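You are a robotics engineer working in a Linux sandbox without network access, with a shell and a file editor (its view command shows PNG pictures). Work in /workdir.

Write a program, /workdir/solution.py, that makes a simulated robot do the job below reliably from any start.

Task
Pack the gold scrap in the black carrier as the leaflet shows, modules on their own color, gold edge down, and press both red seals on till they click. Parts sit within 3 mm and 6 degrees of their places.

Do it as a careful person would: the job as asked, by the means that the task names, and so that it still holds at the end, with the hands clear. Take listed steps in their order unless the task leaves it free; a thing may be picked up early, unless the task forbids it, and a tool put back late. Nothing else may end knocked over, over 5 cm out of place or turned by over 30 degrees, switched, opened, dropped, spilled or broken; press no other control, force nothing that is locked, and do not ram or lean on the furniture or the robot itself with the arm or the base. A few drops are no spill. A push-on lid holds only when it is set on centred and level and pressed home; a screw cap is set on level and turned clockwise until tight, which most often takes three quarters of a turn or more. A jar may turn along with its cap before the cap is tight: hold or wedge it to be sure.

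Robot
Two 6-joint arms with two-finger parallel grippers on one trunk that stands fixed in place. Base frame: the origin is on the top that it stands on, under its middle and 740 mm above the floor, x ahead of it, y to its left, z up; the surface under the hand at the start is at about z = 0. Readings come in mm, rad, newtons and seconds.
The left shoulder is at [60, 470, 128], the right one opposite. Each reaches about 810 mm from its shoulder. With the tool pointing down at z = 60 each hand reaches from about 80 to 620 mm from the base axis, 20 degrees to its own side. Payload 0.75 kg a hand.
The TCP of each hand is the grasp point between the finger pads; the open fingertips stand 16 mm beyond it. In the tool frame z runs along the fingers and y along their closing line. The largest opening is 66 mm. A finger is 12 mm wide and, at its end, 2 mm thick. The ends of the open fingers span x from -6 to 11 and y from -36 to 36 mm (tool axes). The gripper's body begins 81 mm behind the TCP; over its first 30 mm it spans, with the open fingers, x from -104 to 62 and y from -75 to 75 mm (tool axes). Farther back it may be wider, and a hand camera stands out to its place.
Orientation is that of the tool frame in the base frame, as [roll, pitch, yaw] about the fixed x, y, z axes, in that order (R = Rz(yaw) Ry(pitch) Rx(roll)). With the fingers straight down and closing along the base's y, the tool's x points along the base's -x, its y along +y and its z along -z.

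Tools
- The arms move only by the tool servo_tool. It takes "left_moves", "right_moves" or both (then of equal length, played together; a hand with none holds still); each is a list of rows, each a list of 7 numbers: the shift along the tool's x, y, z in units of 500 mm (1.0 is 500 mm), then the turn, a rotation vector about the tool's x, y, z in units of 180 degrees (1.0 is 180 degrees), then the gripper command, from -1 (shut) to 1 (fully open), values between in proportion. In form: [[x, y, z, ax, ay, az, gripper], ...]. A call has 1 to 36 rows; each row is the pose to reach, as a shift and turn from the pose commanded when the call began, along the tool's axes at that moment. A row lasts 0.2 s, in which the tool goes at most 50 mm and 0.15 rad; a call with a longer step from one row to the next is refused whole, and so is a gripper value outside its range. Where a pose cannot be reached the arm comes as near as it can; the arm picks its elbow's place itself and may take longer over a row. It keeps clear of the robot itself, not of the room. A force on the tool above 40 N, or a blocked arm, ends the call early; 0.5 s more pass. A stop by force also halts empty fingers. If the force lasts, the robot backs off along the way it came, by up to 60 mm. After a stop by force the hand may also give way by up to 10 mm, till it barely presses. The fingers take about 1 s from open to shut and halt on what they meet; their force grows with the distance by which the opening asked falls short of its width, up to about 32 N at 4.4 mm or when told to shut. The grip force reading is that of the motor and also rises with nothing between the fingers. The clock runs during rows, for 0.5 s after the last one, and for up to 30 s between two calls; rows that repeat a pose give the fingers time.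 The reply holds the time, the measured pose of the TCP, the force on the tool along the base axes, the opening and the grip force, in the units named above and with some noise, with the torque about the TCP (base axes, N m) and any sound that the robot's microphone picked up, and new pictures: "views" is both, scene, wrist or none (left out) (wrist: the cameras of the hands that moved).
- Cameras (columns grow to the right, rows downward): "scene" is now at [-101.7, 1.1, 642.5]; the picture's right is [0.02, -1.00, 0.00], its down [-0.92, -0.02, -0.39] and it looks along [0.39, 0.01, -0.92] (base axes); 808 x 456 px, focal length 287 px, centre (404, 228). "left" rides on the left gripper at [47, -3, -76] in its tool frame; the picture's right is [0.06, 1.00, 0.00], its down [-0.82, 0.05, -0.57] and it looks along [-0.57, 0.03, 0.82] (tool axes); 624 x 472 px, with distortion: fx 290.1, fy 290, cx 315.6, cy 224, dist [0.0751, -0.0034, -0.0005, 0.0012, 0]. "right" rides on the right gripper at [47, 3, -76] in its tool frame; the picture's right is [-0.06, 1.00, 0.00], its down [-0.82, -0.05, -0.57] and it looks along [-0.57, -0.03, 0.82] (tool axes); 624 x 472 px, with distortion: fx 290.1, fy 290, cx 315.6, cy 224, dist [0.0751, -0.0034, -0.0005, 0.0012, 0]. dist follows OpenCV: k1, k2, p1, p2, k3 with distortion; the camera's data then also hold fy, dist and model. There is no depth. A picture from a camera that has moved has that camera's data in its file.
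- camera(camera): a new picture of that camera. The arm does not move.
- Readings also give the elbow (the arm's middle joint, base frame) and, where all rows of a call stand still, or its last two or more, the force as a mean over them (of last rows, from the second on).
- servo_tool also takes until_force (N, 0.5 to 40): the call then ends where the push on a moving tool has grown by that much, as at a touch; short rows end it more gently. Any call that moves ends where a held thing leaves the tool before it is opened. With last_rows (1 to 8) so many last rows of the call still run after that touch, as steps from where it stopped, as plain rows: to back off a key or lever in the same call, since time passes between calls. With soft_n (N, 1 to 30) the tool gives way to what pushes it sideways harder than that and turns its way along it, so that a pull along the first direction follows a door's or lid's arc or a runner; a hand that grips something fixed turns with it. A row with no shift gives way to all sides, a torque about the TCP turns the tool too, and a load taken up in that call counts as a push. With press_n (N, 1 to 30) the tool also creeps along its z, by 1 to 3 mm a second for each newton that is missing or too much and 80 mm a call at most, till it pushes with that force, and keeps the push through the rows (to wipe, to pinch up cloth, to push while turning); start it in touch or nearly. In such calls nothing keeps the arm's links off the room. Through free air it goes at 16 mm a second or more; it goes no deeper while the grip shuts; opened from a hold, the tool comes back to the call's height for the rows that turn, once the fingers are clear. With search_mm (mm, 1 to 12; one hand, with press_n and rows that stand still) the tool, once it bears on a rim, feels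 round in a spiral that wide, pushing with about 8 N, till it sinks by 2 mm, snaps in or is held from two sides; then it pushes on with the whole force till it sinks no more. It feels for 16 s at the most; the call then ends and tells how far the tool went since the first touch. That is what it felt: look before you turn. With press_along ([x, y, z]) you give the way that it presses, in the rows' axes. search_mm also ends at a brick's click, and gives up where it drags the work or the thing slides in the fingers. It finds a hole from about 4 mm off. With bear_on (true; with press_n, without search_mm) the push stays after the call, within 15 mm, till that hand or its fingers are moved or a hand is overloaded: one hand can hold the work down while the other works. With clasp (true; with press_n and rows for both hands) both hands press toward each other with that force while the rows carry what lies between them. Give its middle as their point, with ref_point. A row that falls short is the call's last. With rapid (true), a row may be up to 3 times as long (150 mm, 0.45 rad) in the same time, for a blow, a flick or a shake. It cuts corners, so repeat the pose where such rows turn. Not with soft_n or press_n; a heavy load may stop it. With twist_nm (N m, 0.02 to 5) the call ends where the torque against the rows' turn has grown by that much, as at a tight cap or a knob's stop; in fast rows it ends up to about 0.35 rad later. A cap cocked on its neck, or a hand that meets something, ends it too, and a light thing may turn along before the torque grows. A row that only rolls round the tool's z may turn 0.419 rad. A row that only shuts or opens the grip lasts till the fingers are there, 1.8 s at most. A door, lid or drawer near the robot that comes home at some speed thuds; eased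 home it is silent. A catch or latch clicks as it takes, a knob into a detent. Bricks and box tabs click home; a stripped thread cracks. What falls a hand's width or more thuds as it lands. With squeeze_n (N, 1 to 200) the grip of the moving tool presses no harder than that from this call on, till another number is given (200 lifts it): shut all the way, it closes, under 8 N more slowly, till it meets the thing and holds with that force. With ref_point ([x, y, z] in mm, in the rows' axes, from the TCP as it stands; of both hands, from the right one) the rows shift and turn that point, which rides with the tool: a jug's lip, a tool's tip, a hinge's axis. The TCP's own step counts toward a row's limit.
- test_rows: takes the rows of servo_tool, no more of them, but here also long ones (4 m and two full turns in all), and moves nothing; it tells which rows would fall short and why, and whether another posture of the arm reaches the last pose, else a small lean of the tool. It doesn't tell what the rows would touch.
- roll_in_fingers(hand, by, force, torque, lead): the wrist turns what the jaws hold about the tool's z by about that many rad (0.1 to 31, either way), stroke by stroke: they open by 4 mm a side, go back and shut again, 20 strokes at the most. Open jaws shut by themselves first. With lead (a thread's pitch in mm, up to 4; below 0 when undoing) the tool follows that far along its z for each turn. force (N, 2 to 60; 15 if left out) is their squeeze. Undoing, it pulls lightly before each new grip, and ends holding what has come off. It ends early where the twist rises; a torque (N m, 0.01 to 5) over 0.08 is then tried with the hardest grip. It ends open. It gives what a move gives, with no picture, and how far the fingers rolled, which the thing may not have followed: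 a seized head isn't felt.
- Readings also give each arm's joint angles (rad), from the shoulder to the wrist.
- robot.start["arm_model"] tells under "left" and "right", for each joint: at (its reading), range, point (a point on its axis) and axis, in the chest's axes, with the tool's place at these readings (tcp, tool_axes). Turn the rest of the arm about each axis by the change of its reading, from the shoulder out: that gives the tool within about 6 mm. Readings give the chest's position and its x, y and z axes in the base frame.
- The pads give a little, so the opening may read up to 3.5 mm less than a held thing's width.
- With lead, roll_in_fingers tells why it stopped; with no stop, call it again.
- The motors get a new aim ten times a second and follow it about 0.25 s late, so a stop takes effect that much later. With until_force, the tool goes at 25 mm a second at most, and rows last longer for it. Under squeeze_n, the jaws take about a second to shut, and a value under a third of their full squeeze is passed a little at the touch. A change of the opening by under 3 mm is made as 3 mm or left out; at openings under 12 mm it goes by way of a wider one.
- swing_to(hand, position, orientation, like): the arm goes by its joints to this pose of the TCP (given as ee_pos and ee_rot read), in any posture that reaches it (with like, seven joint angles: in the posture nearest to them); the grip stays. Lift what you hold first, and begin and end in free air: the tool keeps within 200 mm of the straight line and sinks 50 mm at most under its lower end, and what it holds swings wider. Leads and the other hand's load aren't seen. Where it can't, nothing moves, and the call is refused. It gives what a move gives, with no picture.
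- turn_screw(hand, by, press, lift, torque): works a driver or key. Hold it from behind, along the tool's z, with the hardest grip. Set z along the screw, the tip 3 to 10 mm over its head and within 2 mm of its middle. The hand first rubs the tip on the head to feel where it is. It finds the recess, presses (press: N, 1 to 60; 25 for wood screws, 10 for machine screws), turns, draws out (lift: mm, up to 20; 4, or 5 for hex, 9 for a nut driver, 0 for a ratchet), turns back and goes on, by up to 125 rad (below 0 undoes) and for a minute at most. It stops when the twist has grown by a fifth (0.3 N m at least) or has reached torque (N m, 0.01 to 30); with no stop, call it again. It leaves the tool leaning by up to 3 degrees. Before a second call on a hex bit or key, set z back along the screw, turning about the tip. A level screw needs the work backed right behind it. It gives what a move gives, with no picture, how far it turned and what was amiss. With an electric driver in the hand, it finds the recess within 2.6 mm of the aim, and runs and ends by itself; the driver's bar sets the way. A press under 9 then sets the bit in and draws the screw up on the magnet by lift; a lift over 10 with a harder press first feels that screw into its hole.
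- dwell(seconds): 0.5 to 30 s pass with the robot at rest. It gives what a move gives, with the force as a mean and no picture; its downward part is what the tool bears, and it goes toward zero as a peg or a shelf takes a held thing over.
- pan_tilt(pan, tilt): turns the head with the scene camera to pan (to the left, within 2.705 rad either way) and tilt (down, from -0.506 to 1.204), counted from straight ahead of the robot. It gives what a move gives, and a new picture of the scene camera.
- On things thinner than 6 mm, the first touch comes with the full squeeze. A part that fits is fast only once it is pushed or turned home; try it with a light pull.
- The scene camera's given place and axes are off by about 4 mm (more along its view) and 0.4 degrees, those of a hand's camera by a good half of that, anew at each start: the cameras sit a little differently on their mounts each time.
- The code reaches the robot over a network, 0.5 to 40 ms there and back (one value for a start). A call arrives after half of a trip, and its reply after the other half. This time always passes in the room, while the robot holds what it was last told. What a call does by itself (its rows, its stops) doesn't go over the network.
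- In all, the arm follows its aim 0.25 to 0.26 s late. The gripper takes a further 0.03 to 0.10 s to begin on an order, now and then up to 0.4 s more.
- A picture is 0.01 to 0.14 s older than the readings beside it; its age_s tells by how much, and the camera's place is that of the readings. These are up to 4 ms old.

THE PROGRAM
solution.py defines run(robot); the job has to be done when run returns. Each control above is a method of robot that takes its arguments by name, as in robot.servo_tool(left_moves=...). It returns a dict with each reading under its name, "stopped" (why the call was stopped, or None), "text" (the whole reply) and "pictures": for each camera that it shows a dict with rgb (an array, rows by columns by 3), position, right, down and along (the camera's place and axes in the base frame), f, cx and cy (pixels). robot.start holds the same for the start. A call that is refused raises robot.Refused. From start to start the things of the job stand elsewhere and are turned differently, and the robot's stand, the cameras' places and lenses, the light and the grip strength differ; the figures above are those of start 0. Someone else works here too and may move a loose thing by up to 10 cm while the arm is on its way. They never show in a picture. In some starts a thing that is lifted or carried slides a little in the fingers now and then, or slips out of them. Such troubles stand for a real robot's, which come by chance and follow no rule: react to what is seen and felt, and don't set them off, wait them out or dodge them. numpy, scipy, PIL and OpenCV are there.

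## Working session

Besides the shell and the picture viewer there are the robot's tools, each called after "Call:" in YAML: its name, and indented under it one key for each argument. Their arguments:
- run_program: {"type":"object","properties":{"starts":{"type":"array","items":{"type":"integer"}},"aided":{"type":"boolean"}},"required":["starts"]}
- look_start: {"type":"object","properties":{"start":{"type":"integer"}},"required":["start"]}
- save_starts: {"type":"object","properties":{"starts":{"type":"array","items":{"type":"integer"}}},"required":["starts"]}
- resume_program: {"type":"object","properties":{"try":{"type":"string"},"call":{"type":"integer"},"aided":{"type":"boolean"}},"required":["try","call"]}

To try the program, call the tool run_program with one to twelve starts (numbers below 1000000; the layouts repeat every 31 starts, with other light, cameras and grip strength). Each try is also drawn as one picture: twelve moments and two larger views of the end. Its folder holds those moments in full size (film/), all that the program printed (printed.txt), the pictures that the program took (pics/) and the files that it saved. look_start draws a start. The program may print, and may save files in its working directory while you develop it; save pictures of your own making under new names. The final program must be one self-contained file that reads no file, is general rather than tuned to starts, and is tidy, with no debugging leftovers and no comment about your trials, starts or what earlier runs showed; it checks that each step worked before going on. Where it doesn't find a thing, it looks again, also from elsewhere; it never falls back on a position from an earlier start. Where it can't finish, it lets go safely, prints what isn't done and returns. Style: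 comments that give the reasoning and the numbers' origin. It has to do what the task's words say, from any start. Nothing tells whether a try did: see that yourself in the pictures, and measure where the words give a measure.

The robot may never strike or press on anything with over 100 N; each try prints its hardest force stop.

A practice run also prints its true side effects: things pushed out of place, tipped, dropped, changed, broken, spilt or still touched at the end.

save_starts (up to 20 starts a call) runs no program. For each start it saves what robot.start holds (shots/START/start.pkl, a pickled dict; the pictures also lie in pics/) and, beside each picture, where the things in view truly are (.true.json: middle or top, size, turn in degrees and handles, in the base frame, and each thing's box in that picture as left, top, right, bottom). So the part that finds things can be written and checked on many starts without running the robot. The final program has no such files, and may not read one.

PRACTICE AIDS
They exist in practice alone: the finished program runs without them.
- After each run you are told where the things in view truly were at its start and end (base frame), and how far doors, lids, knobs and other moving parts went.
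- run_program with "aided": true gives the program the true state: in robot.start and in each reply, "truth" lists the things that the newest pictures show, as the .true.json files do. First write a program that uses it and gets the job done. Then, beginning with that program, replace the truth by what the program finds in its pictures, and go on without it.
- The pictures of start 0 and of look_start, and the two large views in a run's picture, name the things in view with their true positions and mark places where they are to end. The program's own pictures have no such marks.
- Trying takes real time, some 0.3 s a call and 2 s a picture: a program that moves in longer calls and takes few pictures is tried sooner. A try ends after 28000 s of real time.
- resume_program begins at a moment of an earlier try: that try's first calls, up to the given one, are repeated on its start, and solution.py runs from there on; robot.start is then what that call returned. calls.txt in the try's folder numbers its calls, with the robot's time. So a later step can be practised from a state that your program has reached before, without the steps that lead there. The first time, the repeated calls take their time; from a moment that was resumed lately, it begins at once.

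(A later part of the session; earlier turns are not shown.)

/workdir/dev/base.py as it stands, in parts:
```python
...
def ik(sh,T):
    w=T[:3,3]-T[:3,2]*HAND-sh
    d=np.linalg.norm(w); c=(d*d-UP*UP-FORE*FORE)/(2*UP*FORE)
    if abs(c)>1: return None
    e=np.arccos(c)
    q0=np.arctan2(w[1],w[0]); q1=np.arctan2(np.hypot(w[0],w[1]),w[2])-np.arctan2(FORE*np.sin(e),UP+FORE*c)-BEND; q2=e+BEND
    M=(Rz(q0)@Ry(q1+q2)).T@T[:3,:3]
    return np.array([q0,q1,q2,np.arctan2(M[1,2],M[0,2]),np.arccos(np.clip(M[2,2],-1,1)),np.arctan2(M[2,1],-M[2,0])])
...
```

```bash
cd /workdir/runs/004_start8; grep -v "^left_\|^right_\|^chest\|^head" printed.txt | cut -c1-230 | head -75
```

```text
r swing t 1.5 cmd [ 300. -450.  220.] err [ 1.   0.4 -3.8] dq [ 3.1 14.8  0.8 -2.2  0.7  4.7] F [1.4, 0.8, 1.3] w 66.0 0.0
time: 1.5
l swing t 2.9 cmd [330. 200. 200.] err [-0.6 -2.3 -9.8] dq [-3.3 26.  -0.4 -3.9  3.1 -1.2] F [2.1, -2.3, 1.0] w 66.0 0.0
l cl0 t 6.7 cmd [ 74.5  56.  179.7] err [-0.8  4.8 -8.8] dq [ -1.4  -0.2  30.   -0.5 -11.5   3.9] F [-0.5, 3.6, -1.6] w 66.0 0.0
l cl1 t 11.3 cmd [218.3 130.  146.9] err [-1.9 -0.4 -7.4] dq [ -5.8  20.8  -1.2   1.6   5.4 -10. ] F [0.7, -2.7, 1.1] w 66.0 0.0
l cl2 t 16.1 cmd [157.2  99.8  77.3] err [-0.6 -0.5 -1.1] dq [-0.8  6.9 -5.6 -2.1  6.   5.3] F [0.3, -1.3, 0.4] w 66.0 0.0
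l cl3 t 19.1 cmd [204.6  89.7  77.6] err [-3.   0.4 -1.2] dq [-5.1  2.4  0.1 -5.1  5.8  7.2] F [-0.4, -1.4, 3.1] w 66.0 0.0
l cl4 t 22.3 cmd [128.8 105.8  75.4] err [-1.6  0.1 -1.7] dq [-3.1  4.6 -1.2 -4.1  0.8  4. ] F [-0.5, -0.5, 0.9] w 66.0 0.0
l cl5 t 29.5 cmd [214.3  87.7  77.6] err [ 1.3  1.8 -2.8] dq [ 3.6  3.6  4.8  2.5 -2.7 -8.3] F [0.8, -1.2, 1.0] w 66.0 0.1
l cl6 t 34.5 cmd [296.3 160.4  77.3] err [-2.6  0.3 -3.3] dq [ -8.    4.4   4.3   8.9  -1.3 -11. ] F [0.4, -0.1, 0.9] w 66.0 0.1
l cl7 t 37.9 cmd [216.7 122.9  77.6] err [ 2.1  1.1 -0.3] dq [ 4.4  3.  -3.6  4.9  6.  -7.2] F [0.6, 0.4, 1.9] w 66.0 0.0
l cl8 t 41.3 cmd [249.5 277.   75.4] err [-1.5  1.7 -0.6] dq [ 1.4 -1.8  1.8  8.9  6.1 -7.5] F [-0.4, 0.0, 1.6] w 66.0 0.1
l cl9 t 45.1 cmd [163.8 274.8  75.9] err [-1.4  1.4 -0.3] dq [-2.3 -6.2  3.4 -1.6  6.1  6. ] F [0.3, -0.3, 1.0] w 66.0 0.1
l cl10 t 49.1 cmd [173.8 178.1  77.3] err [-1.6 -0.8 -1.9] dq [-5.9  6.2 -0.1  0.4 -2.   5.1] F [-0.6, -0.8, 0.8] w 66.0 0.0
l cl11 t 54.1 cmd [199.6  42.1  76.2] err [ 1.2  3.4 -3.2] dq [ 4.6 -0.1 11.4  1.3 -3.6 -8.1] F [1.5, 0.3, 0.8] w 66.0 0.0
l cl12 t 57.9 cmd [247.3 117.9  77.3] err [-1.8 -0.5 -2.5] dq [-3.2  7.6 -1.9 -2.9  3.   4.7] F [0.7, -0.8, 1.1] w 66.0 0.1
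l cl13 t 61.7 cmd [271.6  92.6  76.5] err [ 0.2  1.3 -3.1] dq [ 4.   4.2  4.5 -5.  -2.9  6.4] F [0.4, 0.0, 2.6] w 66.0 0.0
l cl14 t 66.8 cmd [167.3  67.   76.5] err [ 1.3  1.  -2.1] dq [ 3.9  4.6  0.9 -0.3  0.7 -2. ] F [0.5, -0.4, 2.0] w 66.0 0.1
l bar0 t 70.4 cmd [346.6 110.9  46.7] err [-2.2  0.5 -3. ] dq [-2.   5.3  1.9 -3.   3.5  7. ] F [0.8, -1.4, 1.3] w 66.0 0.1
l bar1 t 75.4 cmd [367.7 164.3  47.3] err [-0.6 -1.4 -1.6] dq [ -3.8   9.   -8.8   2.4   9.1 -10.1] F [0.4, 0.0, 1.4] w 66.0 0.0
l bar2 t 79.0 cmd [335.4 155.6  41.5] err [ 0.2  2.3 -0.8] dq [ 4.4  1.7 -2.4 -4.2 12.6 11. ] F [0.9, 0.3, 1.8] w 66.0 0.0
l bar3 t 82.4 cmd [407.4  40.6  41.5] err [ 0.1  2.8 -3.7] dq [ 4.   6.4 -1.6 -4.  11.   9.5] F [0.5, -0.2, 1.8] w 66.0 0.0
l bar4 t 85.6 cmd [380.7  63.   35.9] err [-1.3  1.9 -3.9] dq [-0.9  4.5  3.5  2.1  4.4 -5.2] F [0.3, -0.9, 1.3] w 66.0 0.1
l lid0 t 90.2 cmd [190.2 354.8 224.3] err [-1.  -2.2 -3.3] dq [-16.5   8.1   6.2   2.8  -5.6  -4. ] F [0.0, -1.3, 1.5] w 66.0 0.0
l lid1 t 94.8 cmd [308.3 493.6 183.3] err [-5.3 -0.5 -5.8] dq [-1.3  2.2 18.1  1.5  4.6 -4.8] F [-2.0, -0.4, -0.5] w 66.0 0.0
l lid2 t 101.7 cmd [356.4 245.9 161.2] err [-2.1  3.5 -7.4] dq [ 3.8  7.8 17.  -0.7 -1.8  2.1] F [-1.5, 3.4, -1.1] w 66.0 0.1
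l lid3 t 106.3 cmd [271.9 370.7 105.5] err [-0.7 -0.6 -0.7] dq [ -7.8   0.7   2.1   5.4  -1.6 -13.7] F [-0.7, -0.3, 1.2] w 66.0 0.0
l lid4 t 110.9 cmd [357.1 242.7 105.9] err [ 1.3  0.5 -2.7] dq [ 3.3  8.3 -2.3  0.2 -1.6  6.2] F [0.3, 0.4, 2.2] w 66.0 0.1
l lid5 t 115.5 cmd [419.1 399.3 105.5] err [-0.4  0.2 -2.5] dq [ 0.5  5.   2.5 -0.4 -2.3  1. ] F [0.5, 0.1, 0.9] w 66.0 0.1
l lid6 t 120.1 cmd [493.6 326.6 108.2] err [-0.1  0.9 -4.3] dq [ 2.5  9.1  0.5 -1.9 -0.1  8.4] F [0.7, 1.0, 1.6] w 66.0 0.0
l lid7 t 124.7 cmd [ 98.8 337.1 108.2] err [-1.6 -0.3  1.4] dq [-4.  -3.7 -3.6 -5.7  5.   0.2] F [0.8, -1.0, 1.7] w 66.0 0.0
l lid8 t 129.6 cmd [166.4 437.4 108.2] err [-0.7  0.2  0.8] dq [-5.7 -7.6 -0.5  4.6  3.9 -8.2] F [0.1, 0.7, 0.9] w 66.0 0.0
l lid9 t 133.4 cmd [454.7 526.8 106.5] err [-1.  -1.  -0.5] dq [ -5.5   2.4  -3.3   9.5   7.8 -13.4] F [0.4, 0.1, 1.4] w 66.0 0.1
l  t 136.2 cmd [330. 382. 200.] err [ -3.6   0.8 -11.6] dq [ 1.3 15.1 24.9 -3.7 -6.5  9.5] F [-0.6, 0.1, -1.1] w 66.0 0.1
l  t 137.5 cmd [330. 382. 200.] err [ -3.5   0.5 -10.9] dq [-2.7 14.2 23.3  0.8 -5.8  0.9] F [1.0, 0.8, -2.3] w 66.0 0.1
l  t 139.1 cmd [330. 382. 200.] err [ -4.    0.1 -10.3] dq [-3.3 12.4 23.1 -1.1 -4.3  0.6] F [0.0, -0.2, -1.6] w 50.0 0.1
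l  t 140.7 cmd [330. 382. 200.] err [-4.   0.5 -9.9] dq [-3.3 12.2 21.9  0.8 -2.3  0.4] F [-0.4, 1.4, -0.6] w 33.0 0.0
l  t 142.2 cmd [330. 382. 200.] err [-3.7  0.1 -9.7] dq [-3.  13.  20.4 -1.1 -2.3  0.9] F [0.4, 0.2, -0.4] w 15.9 0.1
l  t 143.8 cmd [330. 382. 200.] err [-3.4  0.3 -9.4] dq [-3.7 12.8 19.7  1.4 -2.5 -0.2] F [-0.8, 0.0, -1.4] w 8.0 0.1
l  t 145.3 cmd [330. 382. 200.] err [-3.1  0.  -8.9] dq [-2.2 11.7 18.9 -1.8 -3.9  1.7] F [0.5, -0.6, -0.5] w 0.0 16.2
l  t 147.5 cmd [330. 382. 200.] err [-2.9  0.4 -8.6] dq [-3.9 10.7 18.9  3.  -4.4  0.4] F [0.9, -0.2, -0.6] w 66.0 0.0
l base t 148.9 cmd [300. 300. 150.] err [-1.1  1.5 -0.9] dq [ 2.  -0.9  4.   0.1  3.   5.5] F [0.9, 0.3, 0.5] w 66.0 0.1
l base t 190.8 cmd [250.   0. 120.] err [-1.5  5.2 -8.1] dq [ 1.8  4.2 20.3 -1.8  2.8  5.8] F [-1.6, 4.6, -1.7] w 66.0 0.0
l  t 233.2 cmd [300. 400. 220.] err [ 1.1  0.1 -6. ] dq [ 2.1 16.7  6.1 -0.7 -4.2 -1.4] F [1.6, -0.1, 1.2] w 66.0 0.1
r cr0 t 237.4 cmd [ 164.5 -123.1  138.8] err [-0.3 -6.  -5.2] dq [-4.1 -0.1 18.2 -0.1  2.9  4.7] F [-0.6, -2.4, -1.0] w 66.0 0.1
r cr1 t 240.2 cmd [177.9 -60.   60.9] err [ 0.3 -3.  -2.2] dq [-3.1  0.8  7.   0.9  2.2 -3.8] F [0.1, 0.4, 0.8] w 66.0 0.0
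r cr2 t 243.2 cmd [ 161.9 -135.4   61.2] err [-0.5 -1.1 -1.6] dq [ 1.   4.7 -1.5 -2.5  7.4  0.6] F [0.0, 0.9, 1.6] w 66.0 0.1
r cr3 t 246.4 cmd [ 146.7 -206.5   61.7] err [-1.  -1.2 -1.1] dq [ -4.6   0.3   2.2  24.5   6.7 -28.6] F [0.6, -0.4, 1.3] w 66.0 0.0
r cr4 t 251.4 cmd [184.7 -18.5  60.9] err [-1.8 -0.  -0.9] dq [ 3.9  5.1 -5.2 -0.6  8.6 -6.7] F [-1.1, -1.5, 4.9] w 65.5 0.1
r cr5 t 254.5 cmd [173.2 -72.3  60.9] err [-2.7 -1.5 -3. ] dq [ 5.8  4.3  4.7 -0.8  1.5  1.3] F [0.1, 1.1, 1.2] w 66.0 0.1
['time: 256.7', "right hand out of reach, approached as far as the arm can: row 3 (row 3: the arm would meet the robot's body; short by 5.0 mm and 0.017 rad)", "right joints allow a turn about the tool's z of: [0.0, -0.524]"]
['time: 257.4', "right hand out of reach, approached as far as the arm can: row 1 (row 1: the arm would meet the robot's body; short by 27.0 mm and 0.017 rad)", "right joints allow a turn about the tool's z of: [0.0, -0.524]"]
r cr6 t 257.4 cmd [ 61.8 -51.4 112.7] err [0. 0. 0.] dq [0. 0. 0. 0. 0. 0.] F [0.5, -2.5, 0.6] w 66.0 0.1
r cr7 t 261.0 cmd [  95.3 -157.4   60.7] err [-1.5  3.   3.6] dq [ 4.7 -6.  -5.9 -2.5 -1.1  5.3] F [-0.8, 0.4, 1.8] w 66.0 0.0
r cr8 t 267.2 cmd [189.6 -50.2  60.9] err [-2.3  3.2  4.7] dq [ 4.5 -7.3 -5.   7.1 -1.2  6.3] F [0.1, 0.2, 0.1] w 66.0 0.1
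r cr9 t 273.4 cmd [155.1 -58.5  62.9] err [0.4 2.1 5.7] dq [  0.4 -10.2  -5.3   0.2   0.6  12.1] F [0.0, 0.4, 1.2] w 66.0 0.0
r rk0 t 277.0 cmd [ 200.  -270.   142.4] err [-2.7  1.9 -1.8] dq [  1.   -2.1   8.   16.  -11.9  -7.4] F [1.5, 2.2, -0.2] w 66.0 0.1
r rk1 t 281.9 cmd [ 285.  -420.6   63.4] err [-2.   2.6 -2.2] dq [ -7.9   6.1  12.2  27.3  -2.  -21. ] F [0.8, -0.6, 1.7] w 66.0 0.0
r rk2 t 285.3 cmd [ 252.4 -391.5   68. ] err [-2.1  3.3 -0.4] dq [-1.2 -5.2  8.7 28.  -3.6 -8.5] F [0.0, -0.4, 1.4] w 66.0 0.1
r rk3 t 289.5 cmd [ 303.8 -300.    62.8] err [-2.9  1.9  0.1] dq [ -3.2  -9.8  11.3  25.3 -11.  -11.8] F [0.5, 0.2, 0.2] w 66.0 0.1
r rk4 t 292.7 cmd [ 393.8 -312.    62.8] err [-2.2  2.3 -0.7] dq [ -4.5  -3.6   7.9  27.2  -7.5 -11.7] F [-0.3, -0.4, 1.0] w 66.0 0.0
r rk5 t 296.1 cmd [ 344.4 -383.    63.4] err [-1.7  3.7 -2.6] dq [ -2.3   3.9   4.9  42.3 -16.  -27.1] F [-0.7, -0.3, 0.8] w 66.0 0.1
r rk6 t 301.1 cmd [ 430.  -517.1   63.3] err [-2.7  3.5 -7.3] dq [ -1.9  15.6  14.9  18.2  -4.6 -15.2] F [-0.2, -0.8, 0.8] w 66.0 0.1
r rk7 t 306.1 cmd [ 393.8 -245.    62.8] err [-1.2  2.2 -0.6] dq [ -3.4  -3.1   7.   21.9 -12.   -8.1] F [0.1, 0.4, 1.3] w 66.0 0.0
r  t 308.1 cmd [ 330. -480.  200.] err [ -2.9   3.  -10.6] dq [-6.7 15.7 21.8 23.6 -5.6 -2.8] F [0.1, -0.1, -1.3] w 66.0 0.0
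r  t 309.4 cmd [ 330. -480.  200.] err [ -3.   3. -10.] dq [-6.6 15.7 19.8 23.5 -2.6 -3.7] F [0.3, -0.3, -1.3] w 66.0 0.0
r  t 311.0 cmd [ 330. -480.  200.] err [-3.   3.2 -9.4] dq [-8.2 14.2 19.2 26.6 -2.3 -5.5] F [1.1, 1.0, -0.7] w 50.0 0.0
r  t 312.5 cmd [ 330. -480.  200.] err [-3.   2.6 -8.9] dq [-9.6 14.  17.7 25.5 -0.5 -7.8] F [-1.0, -0.1, -1.1] w 33.0 0.0
r  t 314.1 cmd [ 330. -480.  200.] err [-2.6  2.9 -8.2] dq [-8.6 11.6 17.4 25.7 -2.9 -5.9] F [1.0, 0.2, -0.3] w 17.1 0.1
r  t 315.7 cmd [ 330. -480.  200.] err [-2.4  2.4 -8.1] dq [-9.  10.3 18.2 23.8 -5.5 -7.2] F [1.4, -0.5, -0.4] w 8.0 0.0
r  t 317.2 cmd [ 330. -480.  200.] err [-2.3  2.8 -8. ] dq [-8.2 11.2 17.1 24.8 -4.2 -6.5] F [0.1, 0.0, -0.1] w 0.0 16.3
r  t 319.4 cmd [ 330. -480.  200.] err [-2.1  2.8 -7.8] dq [-9.  10.5 17.1 25.9 -5.4 -6.4] F [1.0, 0.2, -1.0] w 66.0 0.0
```

```bash
cd /workdir; python3 - <<'EOF'
import sys; sys.path.insert(0,'dev')
from base import *
R=pickle.load(open('runs/004_start8/rec.pkl','rb'))
sh=np.array([60,470.,128])
rows=[]
for r in R:
    if r['tag']=='base': q0=ik(sh,r['T']); print('base'); last=None
    if r['tag'].startswith('j'):
        j=int(r['tag'][1]); qc=ik(sh,r['T']); qm=ik(sh,r['M'])
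        if j!=last: print('\nj',j,end=': '); last=j
        print(f"{(qc-q0)[j]*1000:.0f}>{(qm-q0)[j]*1000:.1f}",end='  ')
print()
L=pickle.load(open('runs/004_start8/log.pkl','rb'))
import os
os.makedirs('v/e2',exist_ok=True)
def g(im): return (255*(im/255.)**0.65).astype('uint8')
D={l['name']:l for l in L}
def sheet(names,out):
    ims=[]
    for n in names:
        im=g(D[n]['pic']['rgb'][::-1,::-1,::-1]).copy(); cv2.putText(im,n,(5,20),0,0.7,(0,255,255),2); ims.append(im)
    while len(ims)%3: ims.append(ims[0]*0)
    cv2.imwrite(out,np.vstack([np.hstack(ims[i:i+3]) for i in range(0,len(ims),3)]))
print(list(D))
sheet([f'cl{i}' for i in range(9)],'v/a.png')
sheet([f'cl{i}' for i in (9,10,11,12)]+[f'cr{i}' for i in (1,2,3,4,7)],'v/b.png')
sheet([f'lid{i}' for i in (0,1,2,3,4,5,6,7,9)],'v/c.png')
sheet(['bar0','bar1','bar3','rk1','rk2','rk6'],'v/d.png')
EOF
```

```text
base

j 0: 30>22.8  35>28.3  30>30.5  25>30.8  20>22.7  10>14.5  0>1.6  -30>-25.6  0>-9.0  
j 1: 30>33.5  35>35.8  30>35.3  25>35.1  20>35.3  10>30.0  0>21.2  -30>-14.1  0>-2.4  
j 2: 30>23.8  35>34.3  30>34.5  25>33.1  20>34.2  10>25.9  -0>20.1  -30>-10.1  -0>2.3  
j 3: 60>54.1  70>67.7  60>67.7  50>54.1  40>43.1  20>18.4  -0>1.9  -60>-53.7  -0>-7.1  
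j 4: 60>54.7  70>66.0  60>60.8  50>51.4  40>42.2  20>19.2  0>4.1  -60>-61.8  -0>3.7  
j 5: 60>54.7  70>61.1  60>61.1  50>53.5  40>48.1  20>27.5  -0>4.1  -60>-53.0  -0>-6.5  base

j 0: 30>27.8  35>29.2  30>29.9  25>30.1  20>24.7  10>12.5  0>4.4  -30>-31.2  0>-2.8  
j 1: 30>38.4  35>40.4  30>46.0  25>44.6  20>45.8  10>45.6  0>33.7  -30>5.8  0>8.5  
j 2: 30>34.6  35>44.9  30>42.3  25>41.0  20>41.9  10>31.9  -0>19.5  -30>-8.1  -0>-4.7  
j 3: 60>55.8  70>66.9  60>64.3  50>50.4  40>39.2  20>24.2  -0>0.1  -60>-53.6  -0>-5.7  
j 4: 60>48.8  70>63.9  60>60.3  50>49.8  40>37.7  20>26.7  0>2.9  -60>-55.0  0>-4.2  
j 5: 60>53.5  70>59.2  60>58.3  50>56.0  40>48.7  20>27.7  0>1.6  -60>-51.3  0>-10.3  
['cl0', 'cl1', 'cl2', 'cl3', 'cl4', 'cl5', 'cl6', 'cl7', 'cl8', 'cl9', 'cl10', 'cl11', 'cl12', 'cl13', 'cl14', 'bar0', 'bar1', 'bar2', 'bar3', 'bar4', 'lid0', 'lid1', 'lid2', 'lid3', 'lid4', 'lid5', 'lid6', 'lid7', 'lid8', 'lid9', 'gl1', 'gl0.5', 'gl0', 'gl-0.5', 'gl-0.75', 'gl-1', 'cr0', 'cr1', 'cr2', 'cr3', 'cr4', 'cr5', 'cr6', 'cr7', 'cr8', 'cr9', 'rk0', 'rk1', 'rk2', 'rk3', 'rk4', 'rk5', 'rk6', 'rk7', 'gr1', 'gr0.5', 'gr0', 'gr-0.5', 'gr-0.75', 'gr-1', 's']
```

View /workdir/v/a.png

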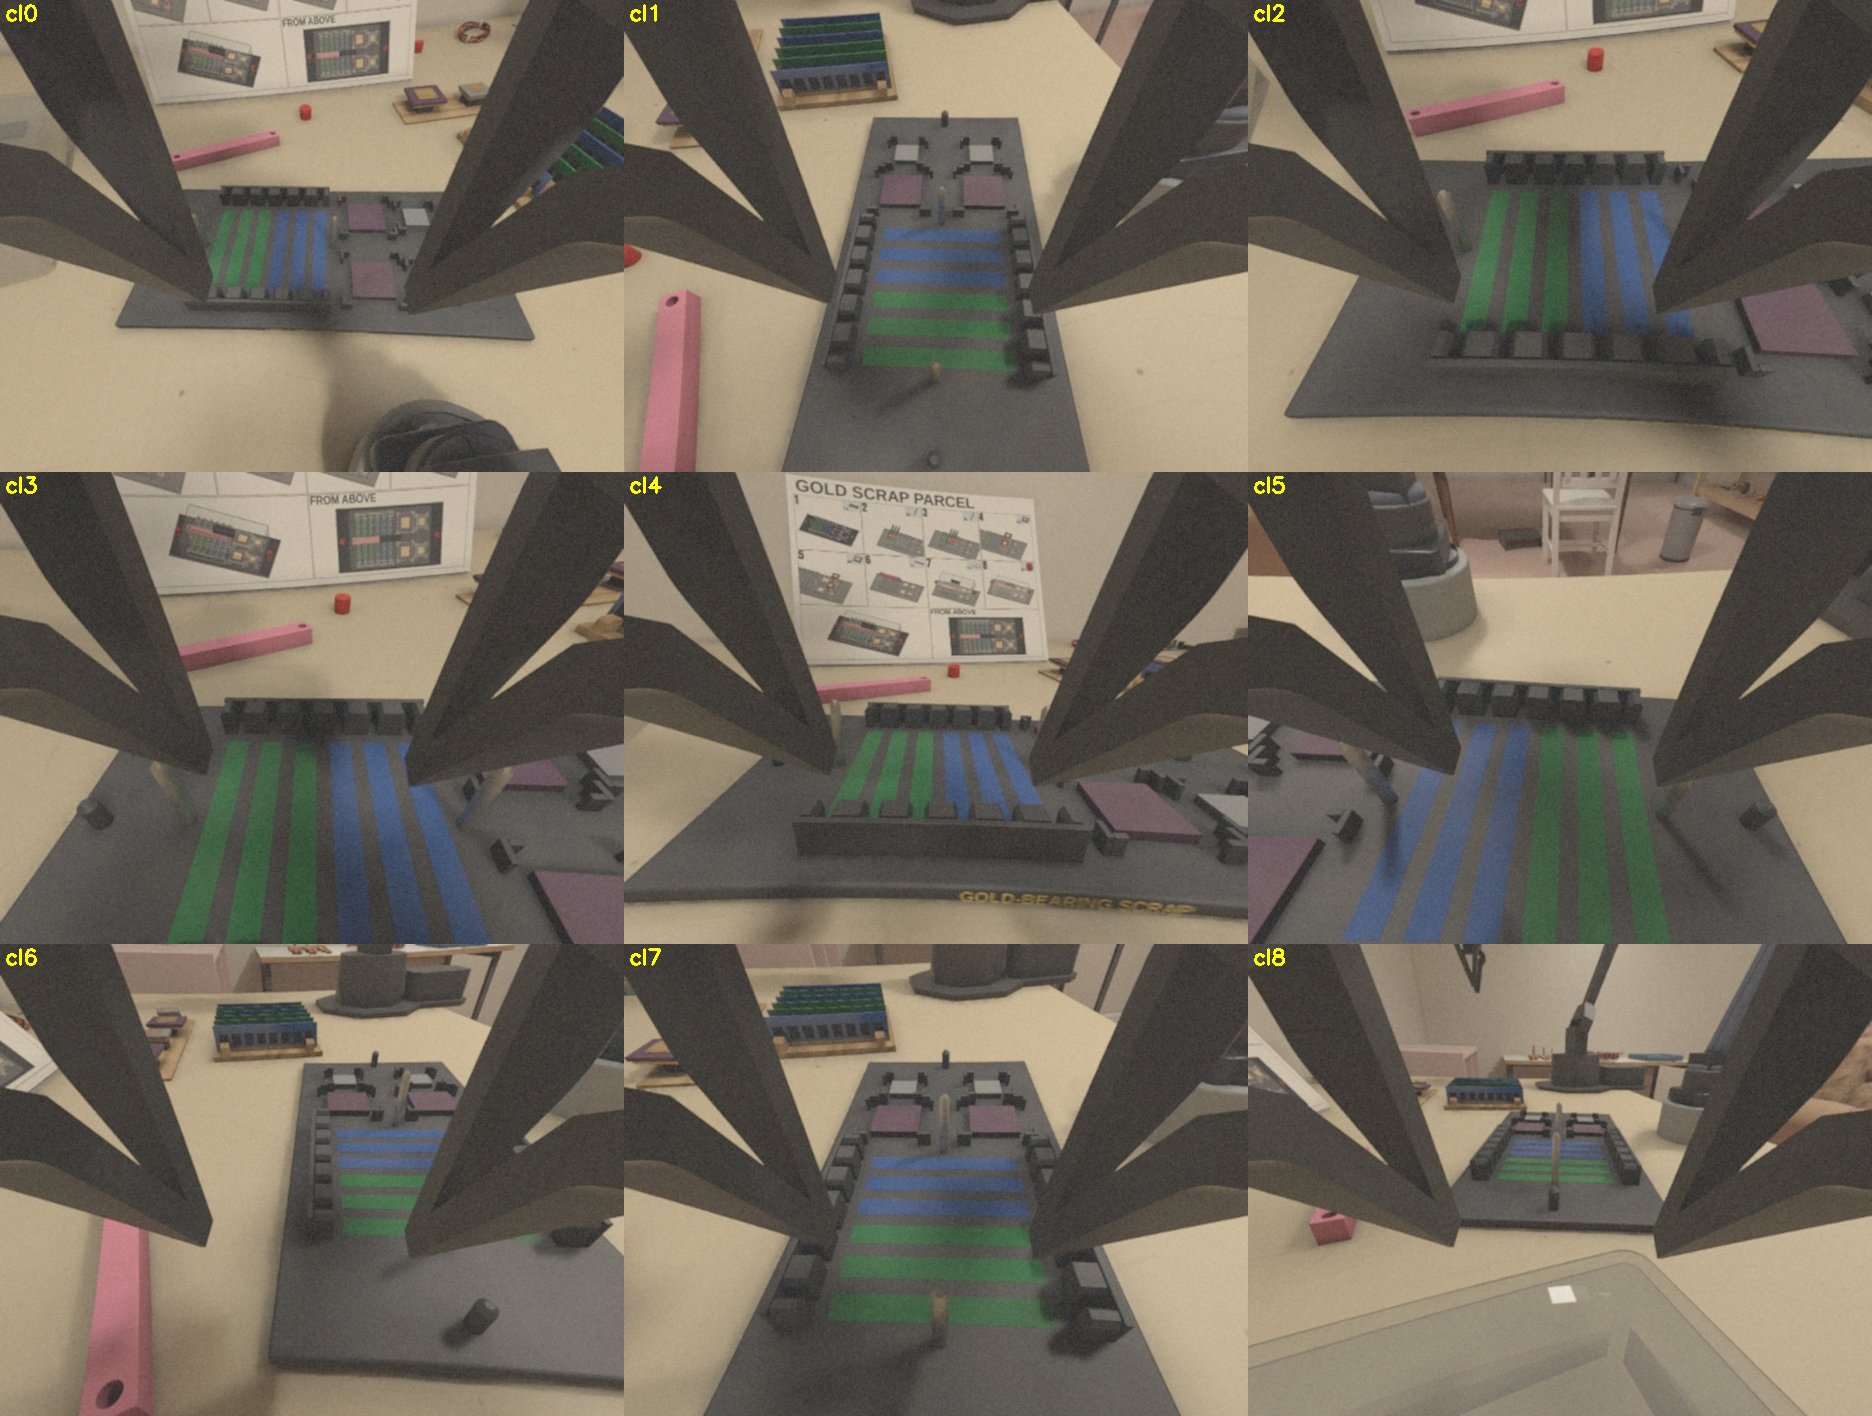

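View /workdir/v/b.png

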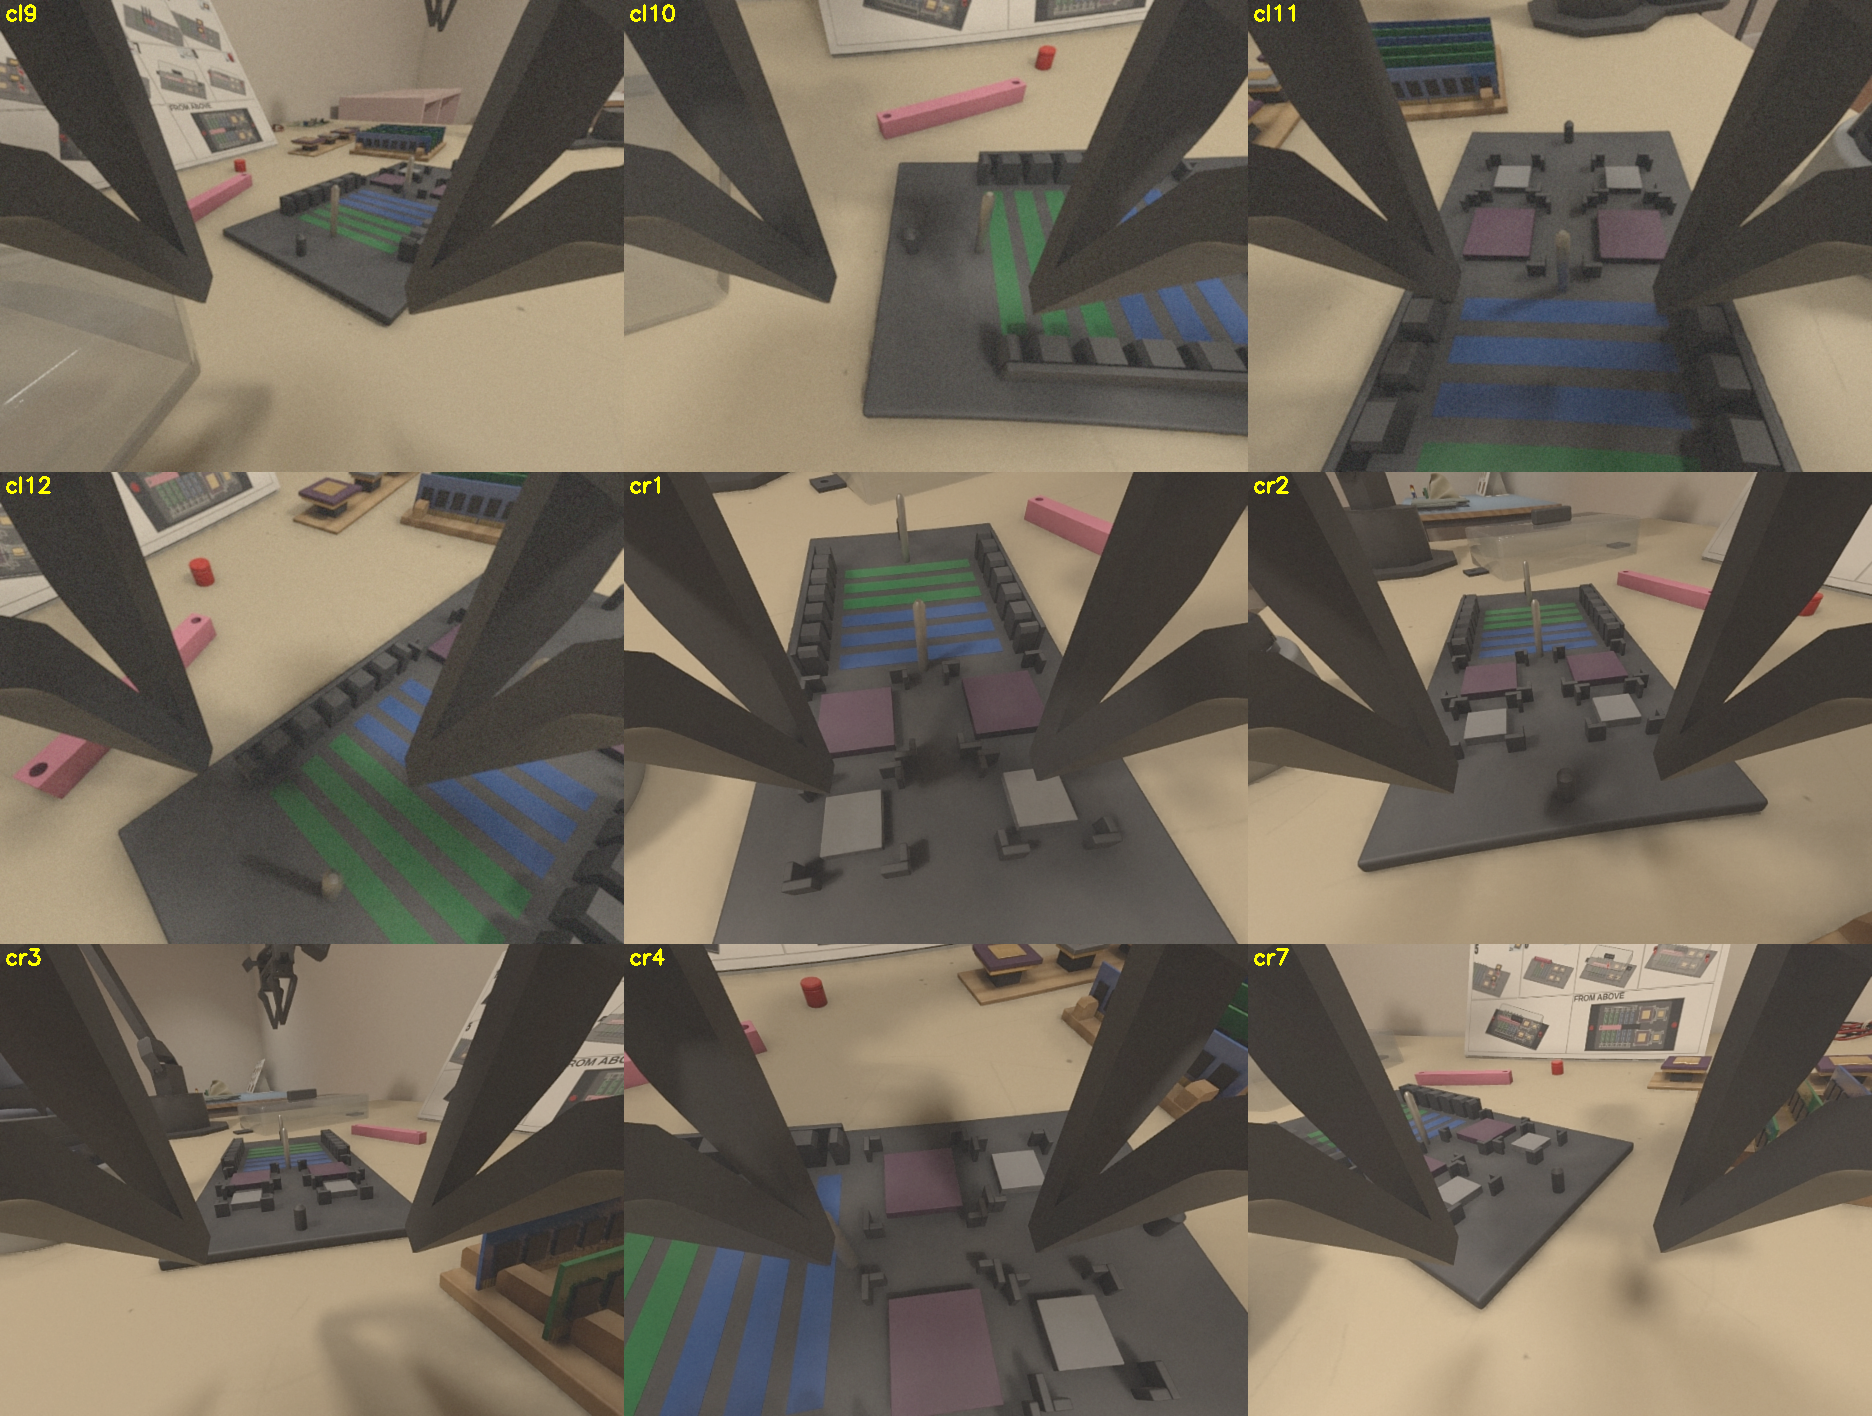

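View /workdir/v/c.png

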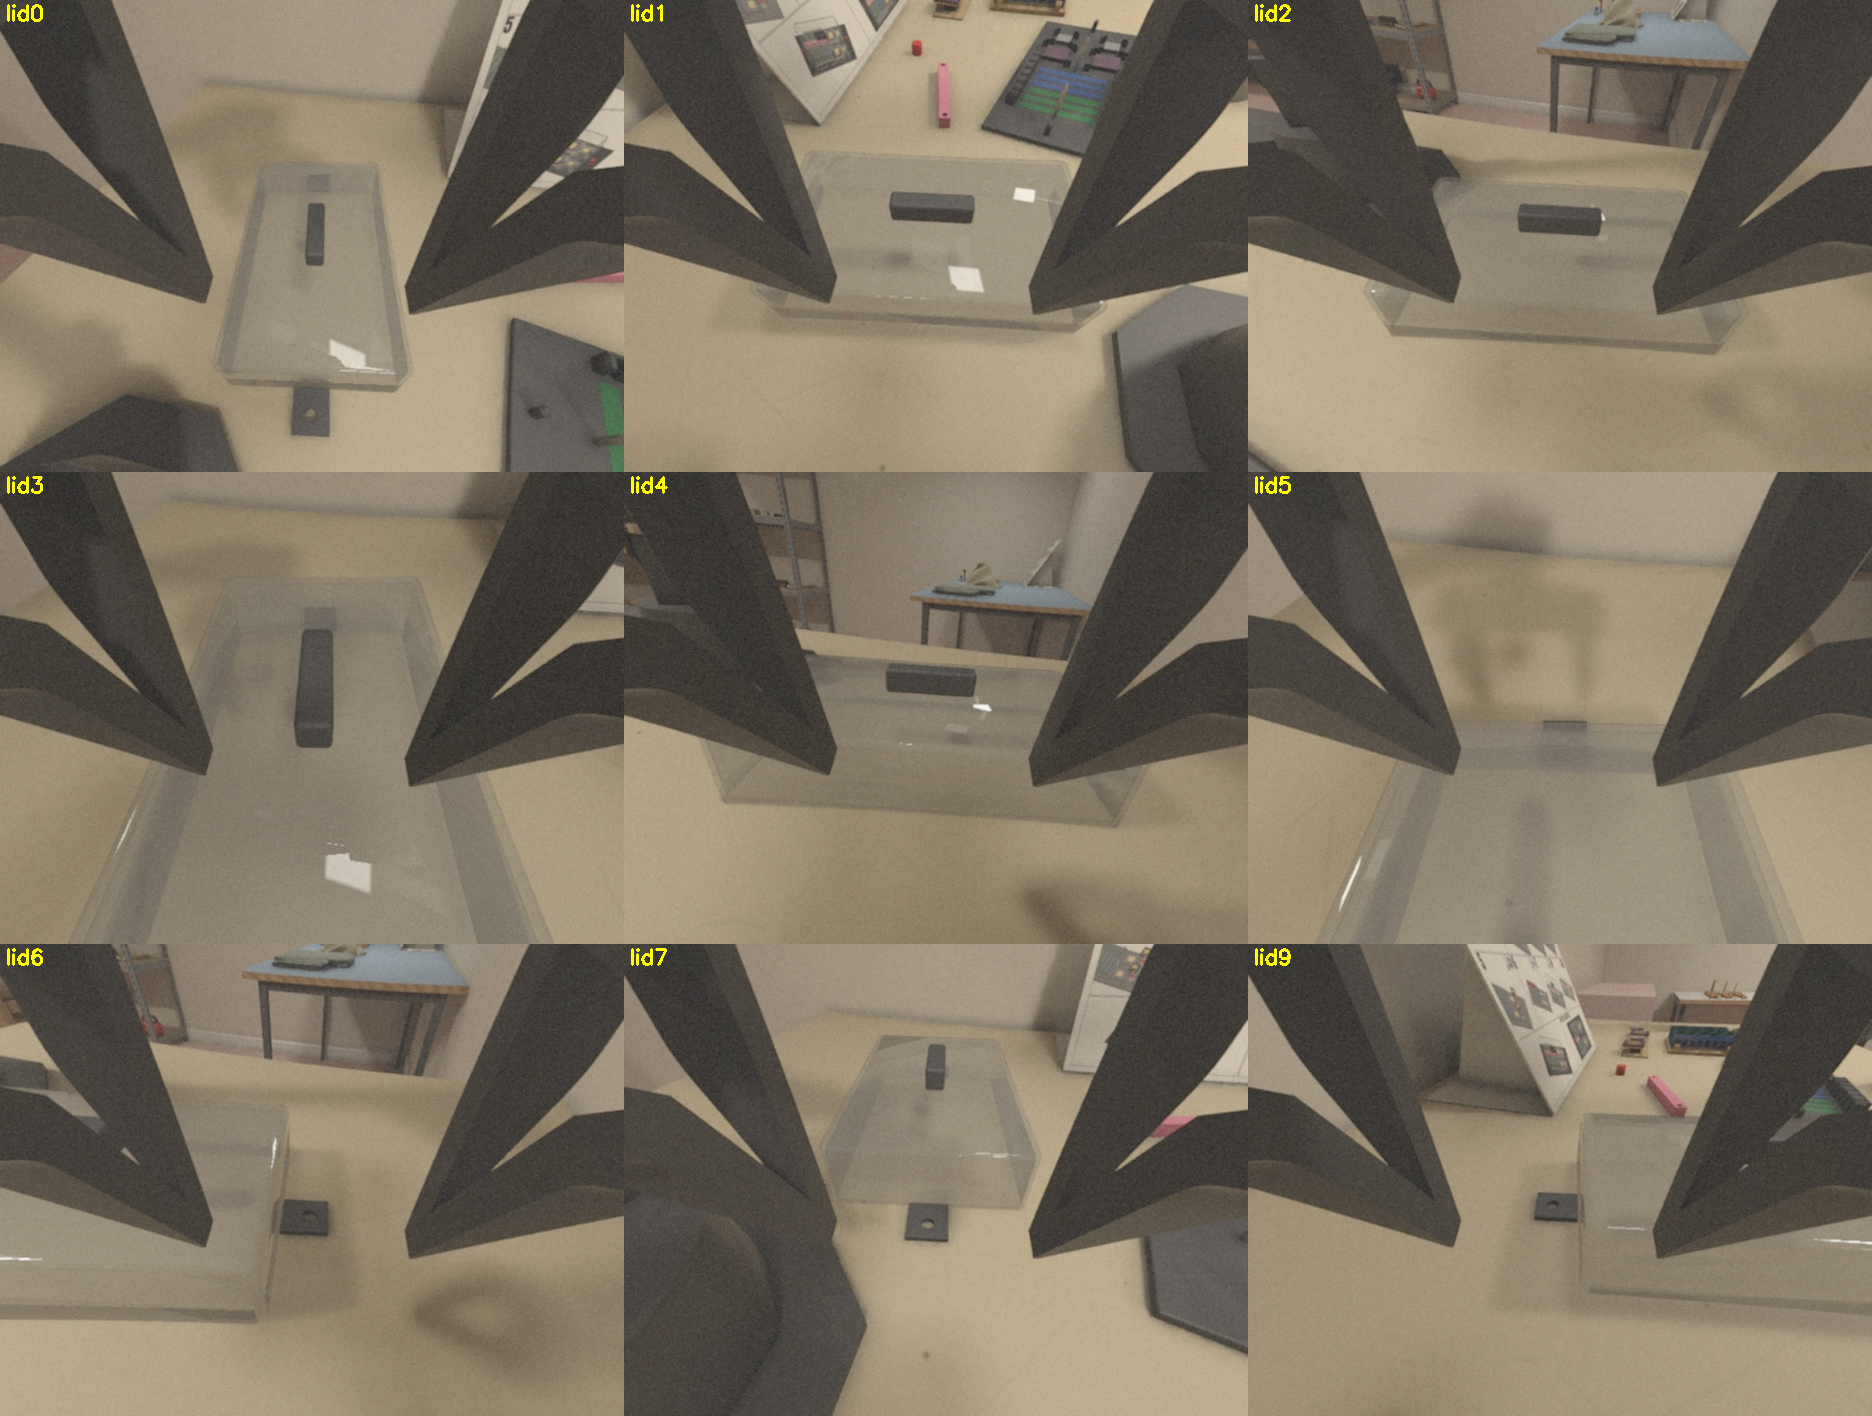

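View /workdir/v/d.png

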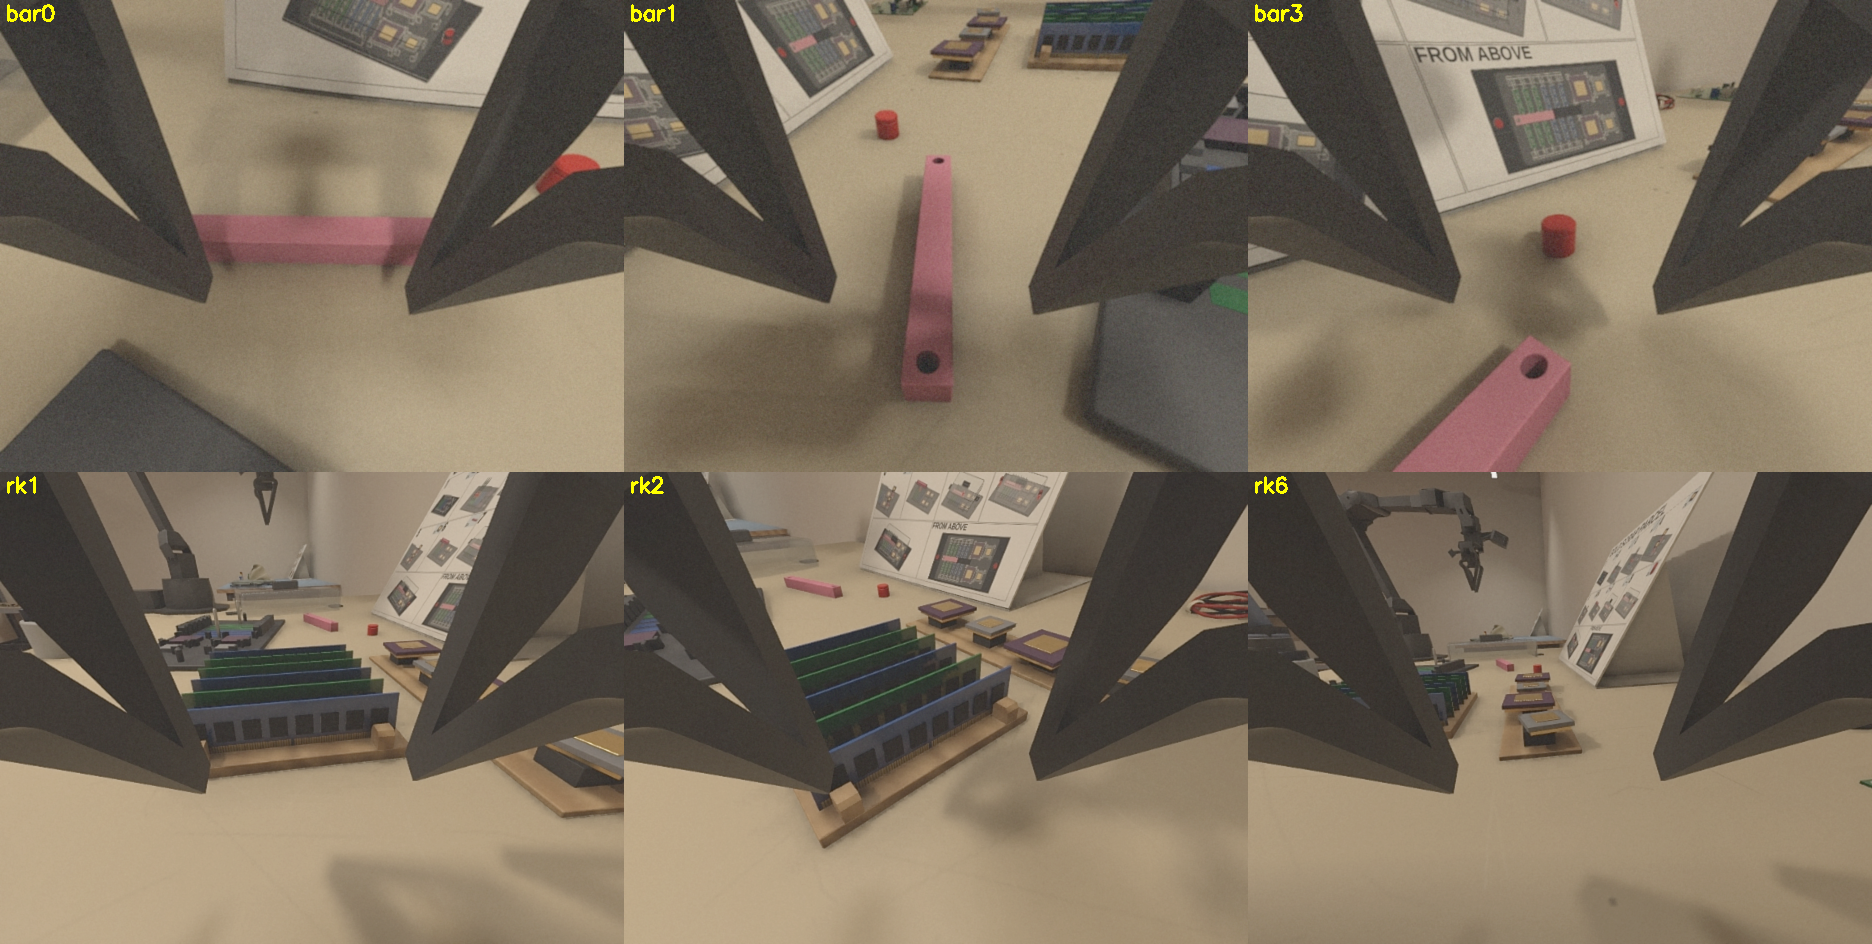

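```bash
cd /workdir; cat > dev/vw.py <<'EOF'
import cv2,numpy as np,pickle
def gam(im,g=0.65): return (255*(im/255.)**g).astype('uint8')
def bgr(pic,g=0.65): return gam(np.ascontiguousarray(pic['rgb'][:,:,::-1]),g)
def grid(ims,n=3):
    ims=list(ims)
    h=max(i.shape[0] for i in ims); w=max(i.shape[1] for i in ims)
    ims=[cv2.copyMakeBorder(i,0,h-i.shape[0],0,w-i.shape[1],0) for i in ims]
    while len(ims)%n: ims.append(ims[0]*0)
    return np.vstack([np.hstack(ims[i:i+n]) for i in range(0,len(ims),n)])
def ticks(im,u0,v0,k,step=20):
    im=im.copy()
    for u in range(int(np.ceil(u0/step))*step,int(u0+im.shape[1]/k),step):
        x=int((u-u0+.5)*k); cv2.line(im,(x,0),(x,6),(0,255,255)); cv2.putText(im,str(u),(x-10,17),0,0.35,(0,255,255))
    for v in range(int(np.ceil(v0/step))*step,int(v0+im.shape[0]/k),step):
        y=int((v-v0+.5)*k); cv2.line(im,(0,y),(6,y),(0,255,255)); cv2.putText(im,str(v),(8,y+4),0,0.35,(0,255,255))
    return im
def zoom(im,u0,v0,u1,v1,k,step=20): return ticks(cv2.resize(im[v0:v1,u0:u1],None,fx=k,fy=k,interpolation=cv2.INTER_CUBIC),u0,v0,k,step)
def load(run): return {l['name']:l for l in pickle.load(open(f'/workdir/runs/{run}/log.pkl','rb'))}
EOF
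python3 - <<'EOF'
import sys; sys.path.insert(0,'/workdir/dev')
from vw import *
D=load('004_start8')
cv2.imwrite('/workdir/v/a.png',grid([zoom(bgr(D[n]['pic'],0.55),0,120,624,472,1.5,40) for n in ('gr1','gr0','gr-0.75','gr-1')],2))
EOF
```

```text
(no output)
```

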